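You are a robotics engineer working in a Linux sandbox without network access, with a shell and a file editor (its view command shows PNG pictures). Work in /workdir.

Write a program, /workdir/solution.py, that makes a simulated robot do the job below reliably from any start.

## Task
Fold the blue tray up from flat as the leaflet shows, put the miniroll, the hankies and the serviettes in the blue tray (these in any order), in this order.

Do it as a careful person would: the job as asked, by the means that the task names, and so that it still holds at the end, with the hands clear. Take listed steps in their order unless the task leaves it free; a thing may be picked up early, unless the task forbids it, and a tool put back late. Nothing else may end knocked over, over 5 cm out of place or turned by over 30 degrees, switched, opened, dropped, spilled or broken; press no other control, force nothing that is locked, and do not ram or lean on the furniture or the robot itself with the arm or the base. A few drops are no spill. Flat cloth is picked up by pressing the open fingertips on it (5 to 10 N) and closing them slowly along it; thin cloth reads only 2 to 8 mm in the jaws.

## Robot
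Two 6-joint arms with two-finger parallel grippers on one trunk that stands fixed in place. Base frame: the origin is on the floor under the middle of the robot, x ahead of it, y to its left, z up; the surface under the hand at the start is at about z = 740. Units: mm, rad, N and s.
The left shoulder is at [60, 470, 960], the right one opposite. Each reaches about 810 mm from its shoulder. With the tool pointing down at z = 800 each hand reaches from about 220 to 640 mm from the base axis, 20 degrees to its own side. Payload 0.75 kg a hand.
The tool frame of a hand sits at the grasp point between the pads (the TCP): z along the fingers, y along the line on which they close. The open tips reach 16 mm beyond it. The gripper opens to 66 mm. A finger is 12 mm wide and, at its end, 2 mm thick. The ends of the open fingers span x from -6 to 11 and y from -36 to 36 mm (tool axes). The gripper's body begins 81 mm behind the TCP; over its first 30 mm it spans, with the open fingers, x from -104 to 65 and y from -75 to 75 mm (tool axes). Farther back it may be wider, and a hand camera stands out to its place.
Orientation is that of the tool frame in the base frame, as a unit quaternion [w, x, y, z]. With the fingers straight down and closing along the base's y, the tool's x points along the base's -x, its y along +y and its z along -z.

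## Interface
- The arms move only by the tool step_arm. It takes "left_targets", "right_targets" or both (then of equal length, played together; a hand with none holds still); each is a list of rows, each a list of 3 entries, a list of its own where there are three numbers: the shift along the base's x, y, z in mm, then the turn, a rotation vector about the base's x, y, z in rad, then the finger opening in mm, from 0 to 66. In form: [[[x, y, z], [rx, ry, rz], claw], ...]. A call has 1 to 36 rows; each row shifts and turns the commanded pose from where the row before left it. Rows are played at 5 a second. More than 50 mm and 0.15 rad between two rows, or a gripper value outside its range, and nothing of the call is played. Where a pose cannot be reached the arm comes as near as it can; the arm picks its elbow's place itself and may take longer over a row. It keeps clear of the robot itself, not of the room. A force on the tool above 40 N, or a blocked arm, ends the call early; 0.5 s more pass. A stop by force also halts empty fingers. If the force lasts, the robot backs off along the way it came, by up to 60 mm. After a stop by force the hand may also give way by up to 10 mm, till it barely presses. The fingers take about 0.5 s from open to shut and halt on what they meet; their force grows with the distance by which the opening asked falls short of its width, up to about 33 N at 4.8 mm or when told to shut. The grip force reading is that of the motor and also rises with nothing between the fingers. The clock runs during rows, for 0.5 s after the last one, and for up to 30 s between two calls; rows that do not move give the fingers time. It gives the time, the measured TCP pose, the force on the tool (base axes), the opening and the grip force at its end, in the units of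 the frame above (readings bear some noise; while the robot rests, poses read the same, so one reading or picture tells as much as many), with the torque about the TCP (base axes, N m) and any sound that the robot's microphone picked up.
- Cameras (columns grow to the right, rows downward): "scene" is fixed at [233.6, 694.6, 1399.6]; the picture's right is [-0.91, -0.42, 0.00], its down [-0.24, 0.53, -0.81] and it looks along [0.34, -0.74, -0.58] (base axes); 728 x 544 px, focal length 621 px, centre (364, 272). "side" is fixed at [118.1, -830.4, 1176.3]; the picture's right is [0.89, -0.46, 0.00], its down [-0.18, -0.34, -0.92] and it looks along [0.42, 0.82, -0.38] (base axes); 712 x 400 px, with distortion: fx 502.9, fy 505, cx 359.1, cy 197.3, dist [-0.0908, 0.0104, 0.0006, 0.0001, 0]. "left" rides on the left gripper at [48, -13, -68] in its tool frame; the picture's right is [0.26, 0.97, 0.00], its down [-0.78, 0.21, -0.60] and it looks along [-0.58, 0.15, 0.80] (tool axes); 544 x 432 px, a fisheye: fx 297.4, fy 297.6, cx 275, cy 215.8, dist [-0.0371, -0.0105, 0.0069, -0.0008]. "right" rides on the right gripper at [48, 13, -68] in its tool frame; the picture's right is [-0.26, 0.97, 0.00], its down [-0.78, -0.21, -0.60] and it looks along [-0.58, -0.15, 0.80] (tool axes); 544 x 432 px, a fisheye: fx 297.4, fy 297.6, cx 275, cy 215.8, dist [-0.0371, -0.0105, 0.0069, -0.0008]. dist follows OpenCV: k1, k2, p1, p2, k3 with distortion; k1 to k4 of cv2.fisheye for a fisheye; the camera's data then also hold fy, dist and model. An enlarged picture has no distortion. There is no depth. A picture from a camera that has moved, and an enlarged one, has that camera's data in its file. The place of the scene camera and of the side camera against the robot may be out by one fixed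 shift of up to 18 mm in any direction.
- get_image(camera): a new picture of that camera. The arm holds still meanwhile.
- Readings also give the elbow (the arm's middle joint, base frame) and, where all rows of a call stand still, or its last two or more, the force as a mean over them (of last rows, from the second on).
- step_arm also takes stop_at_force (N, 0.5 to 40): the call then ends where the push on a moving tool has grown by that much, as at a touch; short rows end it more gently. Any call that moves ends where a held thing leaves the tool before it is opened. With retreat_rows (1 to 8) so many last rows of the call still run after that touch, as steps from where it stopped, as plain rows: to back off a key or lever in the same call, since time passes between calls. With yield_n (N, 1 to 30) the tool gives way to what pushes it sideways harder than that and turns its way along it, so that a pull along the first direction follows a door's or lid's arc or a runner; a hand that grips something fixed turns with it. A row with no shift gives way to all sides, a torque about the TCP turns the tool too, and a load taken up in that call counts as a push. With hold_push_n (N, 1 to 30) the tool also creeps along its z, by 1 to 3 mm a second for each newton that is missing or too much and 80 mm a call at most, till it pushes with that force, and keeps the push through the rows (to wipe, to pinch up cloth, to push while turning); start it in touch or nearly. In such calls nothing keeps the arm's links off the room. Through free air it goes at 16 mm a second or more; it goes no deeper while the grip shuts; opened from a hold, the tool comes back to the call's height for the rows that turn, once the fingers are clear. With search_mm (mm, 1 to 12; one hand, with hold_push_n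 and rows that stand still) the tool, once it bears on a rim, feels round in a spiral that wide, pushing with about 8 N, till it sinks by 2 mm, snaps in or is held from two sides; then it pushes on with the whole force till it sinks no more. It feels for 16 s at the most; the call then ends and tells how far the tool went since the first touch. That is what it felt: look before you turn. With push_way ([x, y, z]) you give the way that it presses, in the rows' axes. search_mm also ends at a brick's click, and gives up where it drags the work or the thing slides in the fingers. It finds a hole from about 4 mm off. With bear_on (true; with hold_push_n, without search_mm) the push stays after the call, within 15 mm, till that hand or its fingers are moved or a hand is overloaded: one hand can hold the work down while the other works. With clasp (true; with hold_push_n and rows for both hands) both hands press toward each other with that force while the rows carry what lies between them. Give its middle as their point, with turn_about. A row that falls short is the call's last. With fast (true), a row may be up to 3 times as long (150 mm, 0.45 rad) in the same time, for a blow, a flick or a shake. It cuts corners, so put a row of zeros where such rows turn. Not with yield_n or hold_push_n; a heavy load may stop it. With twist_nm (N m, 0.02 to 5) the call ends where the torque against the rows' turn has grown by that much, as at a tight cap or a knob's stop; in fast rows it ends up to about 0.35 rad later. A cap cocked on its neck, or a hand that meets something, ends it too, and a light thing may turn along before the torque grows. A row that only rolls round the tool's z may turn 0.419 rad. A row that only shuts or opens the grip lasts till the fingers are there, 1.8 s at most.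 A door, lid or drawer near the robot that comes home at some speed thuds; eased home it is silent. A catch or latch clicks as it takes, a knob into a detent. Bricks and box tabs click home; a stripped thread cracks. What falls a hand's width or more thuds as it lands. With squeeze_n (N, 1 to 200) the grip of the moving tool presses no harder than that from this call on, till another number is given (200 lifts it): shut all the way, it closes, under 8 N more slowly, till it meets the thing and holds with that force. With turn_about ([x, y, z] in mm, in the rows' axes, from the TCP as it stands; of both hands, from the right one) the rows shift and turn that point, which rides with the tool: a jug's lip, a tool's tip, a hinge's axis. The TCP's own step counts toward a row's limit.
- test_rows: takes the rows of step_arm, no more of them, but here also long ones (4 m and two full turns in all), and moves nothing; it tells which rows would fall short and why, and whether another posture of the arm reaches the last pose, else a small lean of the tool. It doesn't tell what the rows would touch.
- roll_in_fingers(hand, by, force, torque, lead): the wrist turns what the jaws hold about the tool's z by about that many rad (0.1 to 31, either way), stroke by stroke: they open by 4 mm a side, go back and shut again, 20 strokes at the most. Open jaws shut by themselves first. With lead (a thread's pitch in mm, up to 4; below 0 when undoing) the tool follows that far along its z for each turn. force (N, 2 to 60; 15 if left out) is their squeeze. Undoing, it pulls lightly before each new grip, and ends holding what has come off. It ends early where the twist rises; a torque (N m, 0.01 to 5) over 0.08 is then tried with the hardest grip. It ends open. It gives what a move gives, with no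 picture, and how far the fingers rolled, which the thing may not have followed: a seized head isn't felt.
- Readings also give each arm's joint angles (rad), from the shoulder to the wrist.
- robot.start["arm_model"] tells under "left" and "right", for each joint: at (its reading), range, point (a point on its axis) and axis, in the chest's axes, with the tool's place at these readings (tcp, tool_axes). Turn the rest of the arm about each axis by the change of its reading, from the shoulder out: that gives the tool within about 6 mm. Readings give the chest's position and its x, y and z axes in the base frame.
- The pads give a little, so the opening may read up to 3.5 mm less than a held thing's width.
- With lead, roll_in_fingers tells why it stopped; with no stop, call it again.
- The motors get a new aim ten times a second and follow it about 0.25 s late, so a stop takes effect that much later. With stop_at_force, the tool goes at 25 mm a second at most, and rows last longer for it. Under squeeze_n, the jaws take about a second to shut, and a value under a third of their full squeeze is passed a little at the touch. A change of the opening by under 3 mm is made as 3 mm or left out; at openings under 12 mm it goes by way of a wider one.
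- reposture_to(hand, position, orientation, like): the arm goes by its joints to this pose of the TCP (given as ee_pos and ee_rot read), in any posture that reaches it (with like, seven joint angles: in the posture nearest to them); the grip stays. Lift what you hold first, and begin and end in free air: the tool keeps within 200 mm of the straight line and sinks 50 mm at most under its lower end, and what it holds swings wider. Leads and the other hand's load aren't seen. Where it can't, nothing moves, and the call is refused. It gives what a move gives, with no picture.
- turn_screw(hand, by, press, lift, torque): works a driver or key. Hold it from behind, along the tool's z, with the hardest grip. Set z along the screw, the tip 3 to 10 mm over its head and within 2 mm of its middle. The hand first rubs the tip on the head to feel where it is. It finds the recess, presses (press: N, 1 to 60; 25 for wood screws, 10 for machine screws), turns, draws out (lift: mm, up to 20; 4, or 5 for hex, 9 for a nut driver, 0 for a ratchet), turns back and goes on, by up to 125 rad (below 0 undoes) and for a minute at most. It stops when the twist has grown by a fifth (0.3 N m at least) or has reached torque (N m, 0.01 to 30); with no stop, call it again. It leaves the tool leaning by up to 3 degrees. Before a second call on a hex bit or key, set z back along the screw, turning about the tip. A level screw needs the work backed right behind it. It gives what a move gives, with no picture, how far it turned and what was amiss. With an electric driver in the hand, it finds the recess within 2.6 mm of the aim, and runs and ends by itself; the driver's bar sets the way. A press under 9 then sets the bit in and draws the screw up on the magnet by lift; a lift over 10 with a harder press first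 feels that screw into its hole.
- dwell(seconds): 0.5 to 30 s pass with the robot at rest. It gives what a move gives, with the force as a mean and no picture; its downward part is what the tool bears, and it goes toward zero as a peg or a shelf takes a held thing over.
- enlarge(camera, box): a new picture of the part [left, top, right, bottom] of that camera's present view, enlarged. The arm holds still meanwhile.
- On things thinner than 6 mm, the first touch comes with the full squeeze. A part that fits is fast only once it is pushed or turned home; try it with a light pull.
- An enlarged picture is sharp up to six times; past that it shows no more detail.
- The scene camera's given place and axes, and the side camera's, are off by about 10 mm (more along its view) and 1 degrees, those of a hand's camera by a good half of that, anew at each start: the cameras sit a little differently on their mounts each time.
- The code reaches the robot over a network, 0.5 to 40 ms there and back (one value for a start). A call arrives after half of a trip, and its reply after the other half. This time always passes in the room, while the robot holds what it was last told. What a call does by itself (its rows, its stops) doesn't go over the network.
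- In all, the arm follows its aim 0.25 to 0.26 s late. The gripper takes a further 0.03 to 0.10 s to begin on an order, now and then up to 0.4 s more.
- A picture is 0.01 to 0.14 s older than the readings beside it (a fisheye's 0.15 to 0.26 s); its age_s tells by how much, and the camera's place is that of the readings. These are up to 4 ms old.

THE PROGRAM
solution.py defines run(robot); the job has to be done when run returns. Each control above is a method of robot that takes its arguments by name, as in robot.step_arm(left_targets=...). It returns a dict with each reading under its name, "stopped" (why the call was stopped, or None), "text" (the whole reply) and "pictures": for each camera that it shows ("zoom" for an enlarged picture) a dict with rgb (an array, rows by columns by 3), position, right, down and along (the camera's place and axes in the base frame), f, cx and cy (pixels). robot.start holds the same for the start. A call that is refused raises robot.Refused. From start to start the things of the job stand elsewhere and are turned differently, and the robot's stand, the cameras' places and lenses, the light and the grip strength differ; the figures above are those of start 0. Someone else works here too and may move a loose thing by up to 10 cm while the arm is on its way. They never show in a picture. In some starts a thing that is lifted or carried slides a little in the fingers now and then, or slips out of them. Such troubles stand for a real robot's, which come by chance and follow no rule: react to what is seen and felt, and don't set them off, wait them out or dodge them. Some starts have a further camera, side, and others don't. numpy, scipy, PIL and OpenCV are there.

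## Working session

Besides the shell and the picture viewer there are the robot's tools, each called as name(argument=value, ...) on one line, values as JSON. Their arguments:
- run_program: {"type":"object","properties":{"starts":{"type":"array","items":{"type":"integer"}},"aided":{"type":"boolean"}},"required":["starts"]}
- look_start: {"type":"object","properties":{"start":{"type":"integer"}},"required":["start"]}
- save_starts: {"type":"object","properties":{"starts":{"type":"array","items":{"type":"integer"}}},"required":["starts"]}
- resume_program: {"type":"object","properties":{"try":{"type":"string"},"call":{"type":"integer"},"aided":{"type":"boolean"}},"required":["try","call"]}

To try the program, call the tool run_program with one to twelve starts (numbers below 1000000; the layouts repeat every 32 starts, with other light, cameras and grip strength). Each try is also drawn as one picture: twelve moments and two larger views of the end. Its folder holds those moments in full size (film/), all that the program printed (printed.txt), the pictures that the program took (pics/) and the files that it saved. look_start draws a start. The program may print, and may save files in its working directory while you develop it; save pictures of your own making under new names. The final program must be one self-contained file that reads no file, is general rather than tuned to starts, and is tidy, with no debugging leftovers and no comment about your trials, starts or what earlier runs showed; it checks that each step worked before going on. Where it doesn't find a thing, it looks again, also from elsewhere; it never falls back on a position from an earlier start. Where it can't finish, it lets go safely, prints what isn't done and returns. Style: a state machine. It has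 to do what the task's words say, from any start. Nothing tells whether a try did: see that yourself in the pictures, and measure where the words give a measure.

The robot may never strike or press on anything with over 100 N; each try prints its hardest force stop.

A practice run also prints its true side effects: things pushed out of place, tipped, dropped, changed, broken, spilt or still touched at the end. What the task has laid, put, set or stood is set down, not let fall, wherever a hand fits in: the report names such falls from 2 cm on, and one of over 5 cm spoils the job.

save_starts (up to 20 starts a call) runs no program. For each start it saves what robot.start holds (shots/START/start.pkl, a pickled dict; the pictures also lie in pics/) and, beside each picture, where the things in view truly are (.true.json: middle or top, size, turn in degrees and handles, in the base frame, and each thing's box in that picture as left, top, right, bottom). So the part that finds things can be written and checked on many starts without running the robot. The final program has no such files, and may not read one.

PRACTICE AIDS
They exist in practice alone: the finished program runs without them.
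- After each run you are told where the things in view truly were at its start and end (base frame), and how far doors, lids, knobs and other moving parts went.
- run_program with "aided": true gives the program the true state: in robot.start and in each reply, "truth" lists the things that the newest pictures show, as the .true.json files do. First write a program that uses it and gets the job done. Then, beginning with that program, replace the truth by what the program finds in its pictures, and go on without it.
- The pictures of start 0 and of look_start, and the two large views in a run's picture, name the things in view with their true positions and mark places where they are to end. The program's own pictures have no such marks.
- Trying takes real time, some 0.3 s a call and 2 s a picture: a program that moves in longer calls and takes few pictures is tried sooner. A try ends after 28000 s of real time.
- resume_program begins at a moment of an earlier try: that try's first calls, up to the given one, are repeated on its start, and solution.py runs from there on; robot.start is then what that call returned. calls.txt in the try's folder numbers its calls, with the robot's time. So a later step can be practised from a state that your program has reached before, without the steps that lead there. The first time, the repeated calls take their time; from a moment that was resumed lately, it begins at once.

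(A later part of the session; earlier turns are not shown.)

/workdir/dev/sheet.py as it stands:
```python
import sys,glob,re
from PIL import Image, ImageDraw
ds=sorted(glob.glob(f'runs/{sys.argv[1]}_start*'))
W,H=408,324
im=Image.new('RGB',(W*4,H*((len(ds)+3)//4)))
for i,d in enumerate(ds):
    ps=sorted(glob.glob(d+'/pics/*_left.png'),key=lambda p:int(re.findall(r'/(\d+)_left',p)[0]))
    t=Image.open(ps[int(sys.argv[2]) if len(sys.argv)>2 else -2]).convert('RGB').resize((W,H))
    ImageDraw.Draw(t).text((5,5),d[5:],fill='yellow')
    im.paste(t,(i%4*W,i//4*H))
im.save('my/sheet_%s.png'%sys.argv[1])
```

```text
truly, at the start (base frame, mm): blue tray middle [485.0, -38.0, 741.0], turned -90.0 degrees; miniroll middle [596.0, 360.0, 789.0], turned -131.0 degrees; blue tray inside top [489.0, -38.0, 743.0], turned -90.0 degrees; hankies middle [660.0, -331.0, 753.0], turned -42.0 degrees; serviettes middle [491.0, -374.0, 758.0], turned -143.0 degrees; blue tray left front ear middle [389.0, 96.0, 741.0], turned to 0.0 degrees (shut 90.0, open 0.0); blue tray front wall middle [387.0, -38.0, 741.0], turned to 0.0 degrees (shut 90.0, open 0.0); blue tray right inner wall middle [485.0, -248.0, 741.0], turned to 0.0 degrees (shut 90.0, open 0.0); blue tray left outer wall middle [485.0, 102.0, 741.0], turned to 0.0 degrees (shut 90.0, open 0.0); blue tray left wall top middle [486.0, 136.0, 741.0], turned to 0.0 degrees (shut 90.0, open 0.0); blue tray right wall top middle [485.0, -213.0, 741.0], turned to 0.0 degrees (shut 90.0, open 0.0); blue tray left inner wall middle [486.0, 171.0, 741.0], turned to 0.0 degrees (shut 90.0, open 0.0); blue tray right outer wall middle [485.0, -178.0, 741.0], turned to 0.0 degrees (shut 90.0, open 0.0); blue tray right front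 ear middle [388.0, -173.0, 741.0], turned to 0.0 degrees (shut 90.0, open 0.0); blue tray right back ear middle [582.0, -173.0, 741.0], turned to 0.0 degrees (shut 90.0, open 0.0); blue tray left back ear middle [582.0, 96.0, 741.0], turned to 0.0 degrees (shut 90.0, open 0.0)
truly, at the end (base frame, mm): blue tray middle [465.0, -43.0, 741.0], turned -93.0 degrees; miniroll middle [467.0, 20.0, 792.0], turned -167.0 degrees; blue tray inside top [469.0, -44.0, 743.0], turned -93.0 degrees; hankies middle [465.0, -38.0, 756.0], turned -3.0 degrees; serviettes middle [465.0, -111.0, 761.0], turned -175.0 degrees; blue tray left wall top middle [470.0, 62.0, 805.0], turned to 84.0 degrees (shut 90.0, open 0.0); blue tray right wall top middle [460.0, -149.0, 805.0], turned to 84.0 degrees (shut 90.0, open 0.0); blue tray left front ear middle [433.0, 63.0, 772.0], turned to 89.6 degrees (shut 90.0, open 0.0); blue tray right front ear middle [423.0, -147.0, 772.0], turned to 89.6 degrees (shut 90.0, open 0.0); blue tray left outer wall middle [470.0, 65.0, 773.0], turned to 89.6 degrees (shut 90.0, open 0.0); blue tray left inner wall middle [470.0, 58.0, 774.0], turned to 95.3 degrees (shut 90.0, open 0.0); blue tray right outer wall middle [459.0, -152.0, 773.0], turned to 89.6 degrees (shut 90.0, open 0.0); blue tray right inner wall middle [460.0, -145.0, 774.0], turned to 95.3 degrees (shut 90.0, open 0.0); blue tray left back ear middle [507.0, 60.0, 772.0], turned to 89.6 degrees (shut 90.0, open 0.0); blue tray right back ear middle [496.0, -150.0, 772.0], turned to 89.6 degrees (shut 90.0, open 0.0); blue tray front wall middle [398.0, -40.0, 773.0], turned to 89.4 degrees (shut 90.0, open 0.0)
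truly, parts that move: blue tray left front ear turns from 90 (shut) to 0 (open) degrees: 0 at the start, -61.6 to 155.1 on the way, 89.6 at the end; blue tray front wall turns from 90 (shut) to 0 (open) degrees: 0 at the start, 0 to 155.9 on the way, 89.4 at the end; blue tray right inner wall turns from 90 (shut) to 0 (open) degrees: 0 at the start, 0 to 110.4 on the way, 95.3 at the end; blue tray left outer wall turns from 90 (shut) to 0 (open) degrees: 0 at the start, -0.2 to 90.8 on the way, 89.6 at the end; blue tray left wall top turns from 90 (shut) to 0 (open) degrees: 0 at the start, -0.3 to 98.4 on the way, 84 at the end; blue tray right wall top turns from 90 (shut) to 0 (open) degrees: 0 at the start, -0.6 to 98.5 on the way, 84 at the end; blue tray left inner wall turns from 90 (shut) to 0 (open) degrees: 0 at the start, -0.1 to 110.7 on the way, 95.3 at the end; blue tray right outer wall turns from 90 (shut) to 0 (open) degrees: 0 at the start, -0.1 to 90.5 on the way, 89.6 at the end
The tray is folded; the miniroll, the hankies and the serviettes are in it.

start 1031: the program ran to its end; ended at 611 s after 430 calls; force stops 0; side effects: none; picture: runs/084_start1031/film.png
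truly, at the start (base frame, mm): blue tray middle [466.0, 4.0, 741.0], turned -111.0 degrees; miniroll middle [692.0, 277.0, 789.0], turned 72.0 degrees; blue tray inside top [470.0, 3.0, 743.0], turned -111.0 degrees; hankies middle [712.0, -356.0, 753.0], turned 117.0 degrees; serviettes middle [557.0, -368.0, 758.0], turned -76.0 degrees; blue tray front wall middle [375.0, 40.0, 741.0], turned to 0.0 degrees (shut 90.0, open 0.0); blue tray right front ear middle [327.0, -86.0, 741.0], turned to 0.0 degrees (shut 90.0, open 0.0); blue tray right inner wall middle [390.0, -191.0, 741.0], turned to 0.0 degrees (shut 90.0, open 0.0); blue tray right wall top middle [403.0, -159.0, 741.0], turned to 0.0 degrees (shut 90.0, open 0.0); blue tray right outer wall middle [415.0, -126.0, 741.0], turned to 0.0 degrees (shut 90.0, open 0.0); blue tray left front ear middle [425.0, 165.0, 741.0], turned to 0.0 degrees (shut 90.0, open 0.0); blue tray right back ear middle [507.0, -156.0, 741.0], turned to 0.0 degrees (shut 90.0, open 0.0); blue tray left outer wall middle [517.0, 135.0, 741.0], turned to 0.0 degrees (shut 90.0, open 0.0); blue tray left wall top middle [530.0, 167.0, 741.0], turned to 0.0 degrees (shut 90.0, open 0.0); blue tray back wall middle [558.0, -31.0, 741.0], turned to 0.0 degrees (shut 90.0, open 0.0); blue tray left inner wall middle [542.0, 199.0, 741.0], turned to 0.0 degrees (shut 90.0, open 0.0)
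truly, at the end (base frame, mm): blue tray middle [407.0, -26.0, 741.0], turned -94.0 degrees; miniroll middle [417.0, 35.0, 792.0], turned 39.0 degrees; blue tray inside top [411.0, -27.0, 743.0], turned -94.0 degrees; hankies middle [406.0, -23.0, 756.0], turned 176.0 degrees; serviettes middle [402.0, -96.0, 761.0], turned 1.0 degrees; blue tray right wall top middle [400.0, -131.0, 805.0], turned to 80.8 degrees (shut 90.0, open 0.0); blue tray left wall top middle [414.0, 79.0, 805.0], turned to 81.2 degrees (shut 90.0, open 0.0); blue tray right front ear middle [363.0, -129.0, 772.0], turned to 89.6 degrees (shut 90.0, open 0.0); blue tray left front ear middle [377.0, 81.0, 772.0], turned to 89.6 degrees (shut 90.0, open 0.0); blue tray right outer wall middle [400.0, -135.0, 773.0], turned to 89.6 degrees (shut 90.0, open 0.0); blue tray left outer wall middle [414.0, 82.0, 773.0], turned to 89.6 degrees (shut 90.0, open 0.0); blue tray right inner wall middle [400.0, -128.0, 775.0], turned to 98.5 degrees (shut 90.0, open 0.0); blue tray left inner wall middle [414.0, 75.0, 775.0], turned to 98.1 degrees (shut 90.0, open 0.0); blue tray right back ear middle [437.0, -134.0, 772.0], turned to 89.6 degrees (shut 90.0, open 0.0); blue tray left back ear middle [451.0, 76.0, 772.0], turned to 89.6 degrees (shut 90.0, open 0.0); blue tray front wall middle [340.0, -22.0, 773.0], turned to 89.6 degrees (shut 90.0, open 0.0)
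truly, parts that move: blue tray front wall turns from 90 (shut) to 0 (open) degrees: 0 at the start, 0 to 152 on the way, 89.6 at the end; blue tray right front ear turns from 90 (shut) to 0 (open) degrees: 0 at the start, -48.2 to 155.1 on the way, 89.6 at the end; blue tray right inner wall turns from 90 (shut) to 0 (open) degrees: 0 at the start, 0 to 109.3 on the way, 98.5 at the end; blue tray right wall top turns from 90 (shut) to 0 (open) degrees: 0 at the start, -0.6 to 98.4 on the way, 80.8 at the end; blue tray right outer wall turns from 90 (shut) to 0 (open) degrees: 0 at the start, -0.1 to 90.5 on the way, 89.6 at the end; blue tray left front ear turns from 90 (shut) to 0 (open) degrees: 0 at the start, -48.2 to 153.3 on the way, 89.6 at the end; blue tray right back ear turns from 90 (shut) to 0 (open) degrees: 0 at the start, -14.2 to 159.1 on the way, 89.6 at the end; blue tray left outer wall turns from 90 (shut) to 0 (open) degrees: 0 at the start, -0.1 to 90.6 on the way, 89.6 at the end
The tray is folded; the miniroll, the hankies and the serviettes are in it.
```

```bash
cd /workdir && python3 dev/sheet.py 084 && python3 -c "
from PIL import Image
im=Image.open('my/sheet_084.png'); im.resize((1224,729)).save('my/sheet_084.png')" && cmp solution.py runs/084_start1031/solution.py && cmp solution.py my/final_v2.py && echo same && grep -n "#" solution.py | grep -v -- "-----" ; grep -n "^import\|^from" solution.py
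```

```text
same
832:            # A camera before the edge takes the table's front face for its top.
1356:# Per hand, about the blank: distance to its side, height, azimuth, lean and tilt.
1360:# Per hand, over its side of the table: x, distance to its side, height, lean and tilt.
5:from the robot) and Y along it (to the left).
7:import collections
8:import itertools
10:import cv2
11:import numpy as np
12:from scipy import ndimage
13:from scipy.spatial.transform import Rotation
```

View /workdir/my/sheet_084.png

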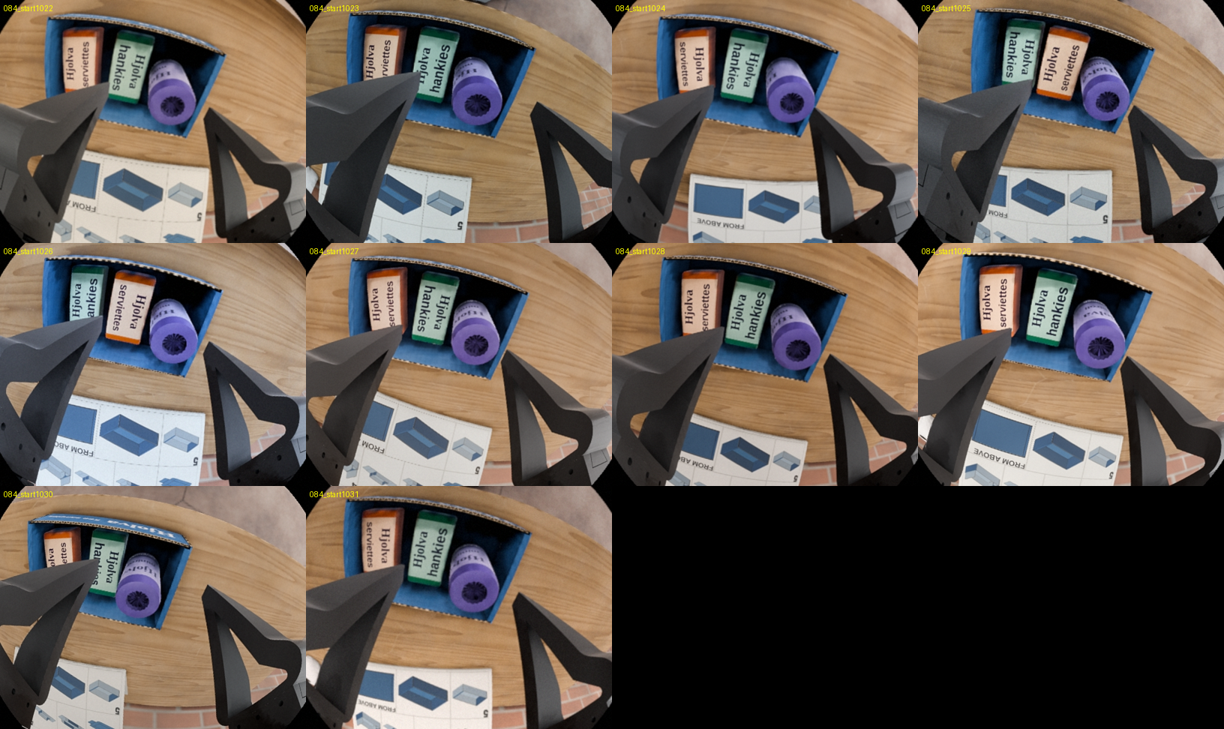

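```bash
cd /workdir && cmp solution.py my/final_v2.py && echo identical && python3 -m py_compile solution.py && echo compiles && wc -l solution.py
```

```text
identical
compiles
1898 solution.py
```

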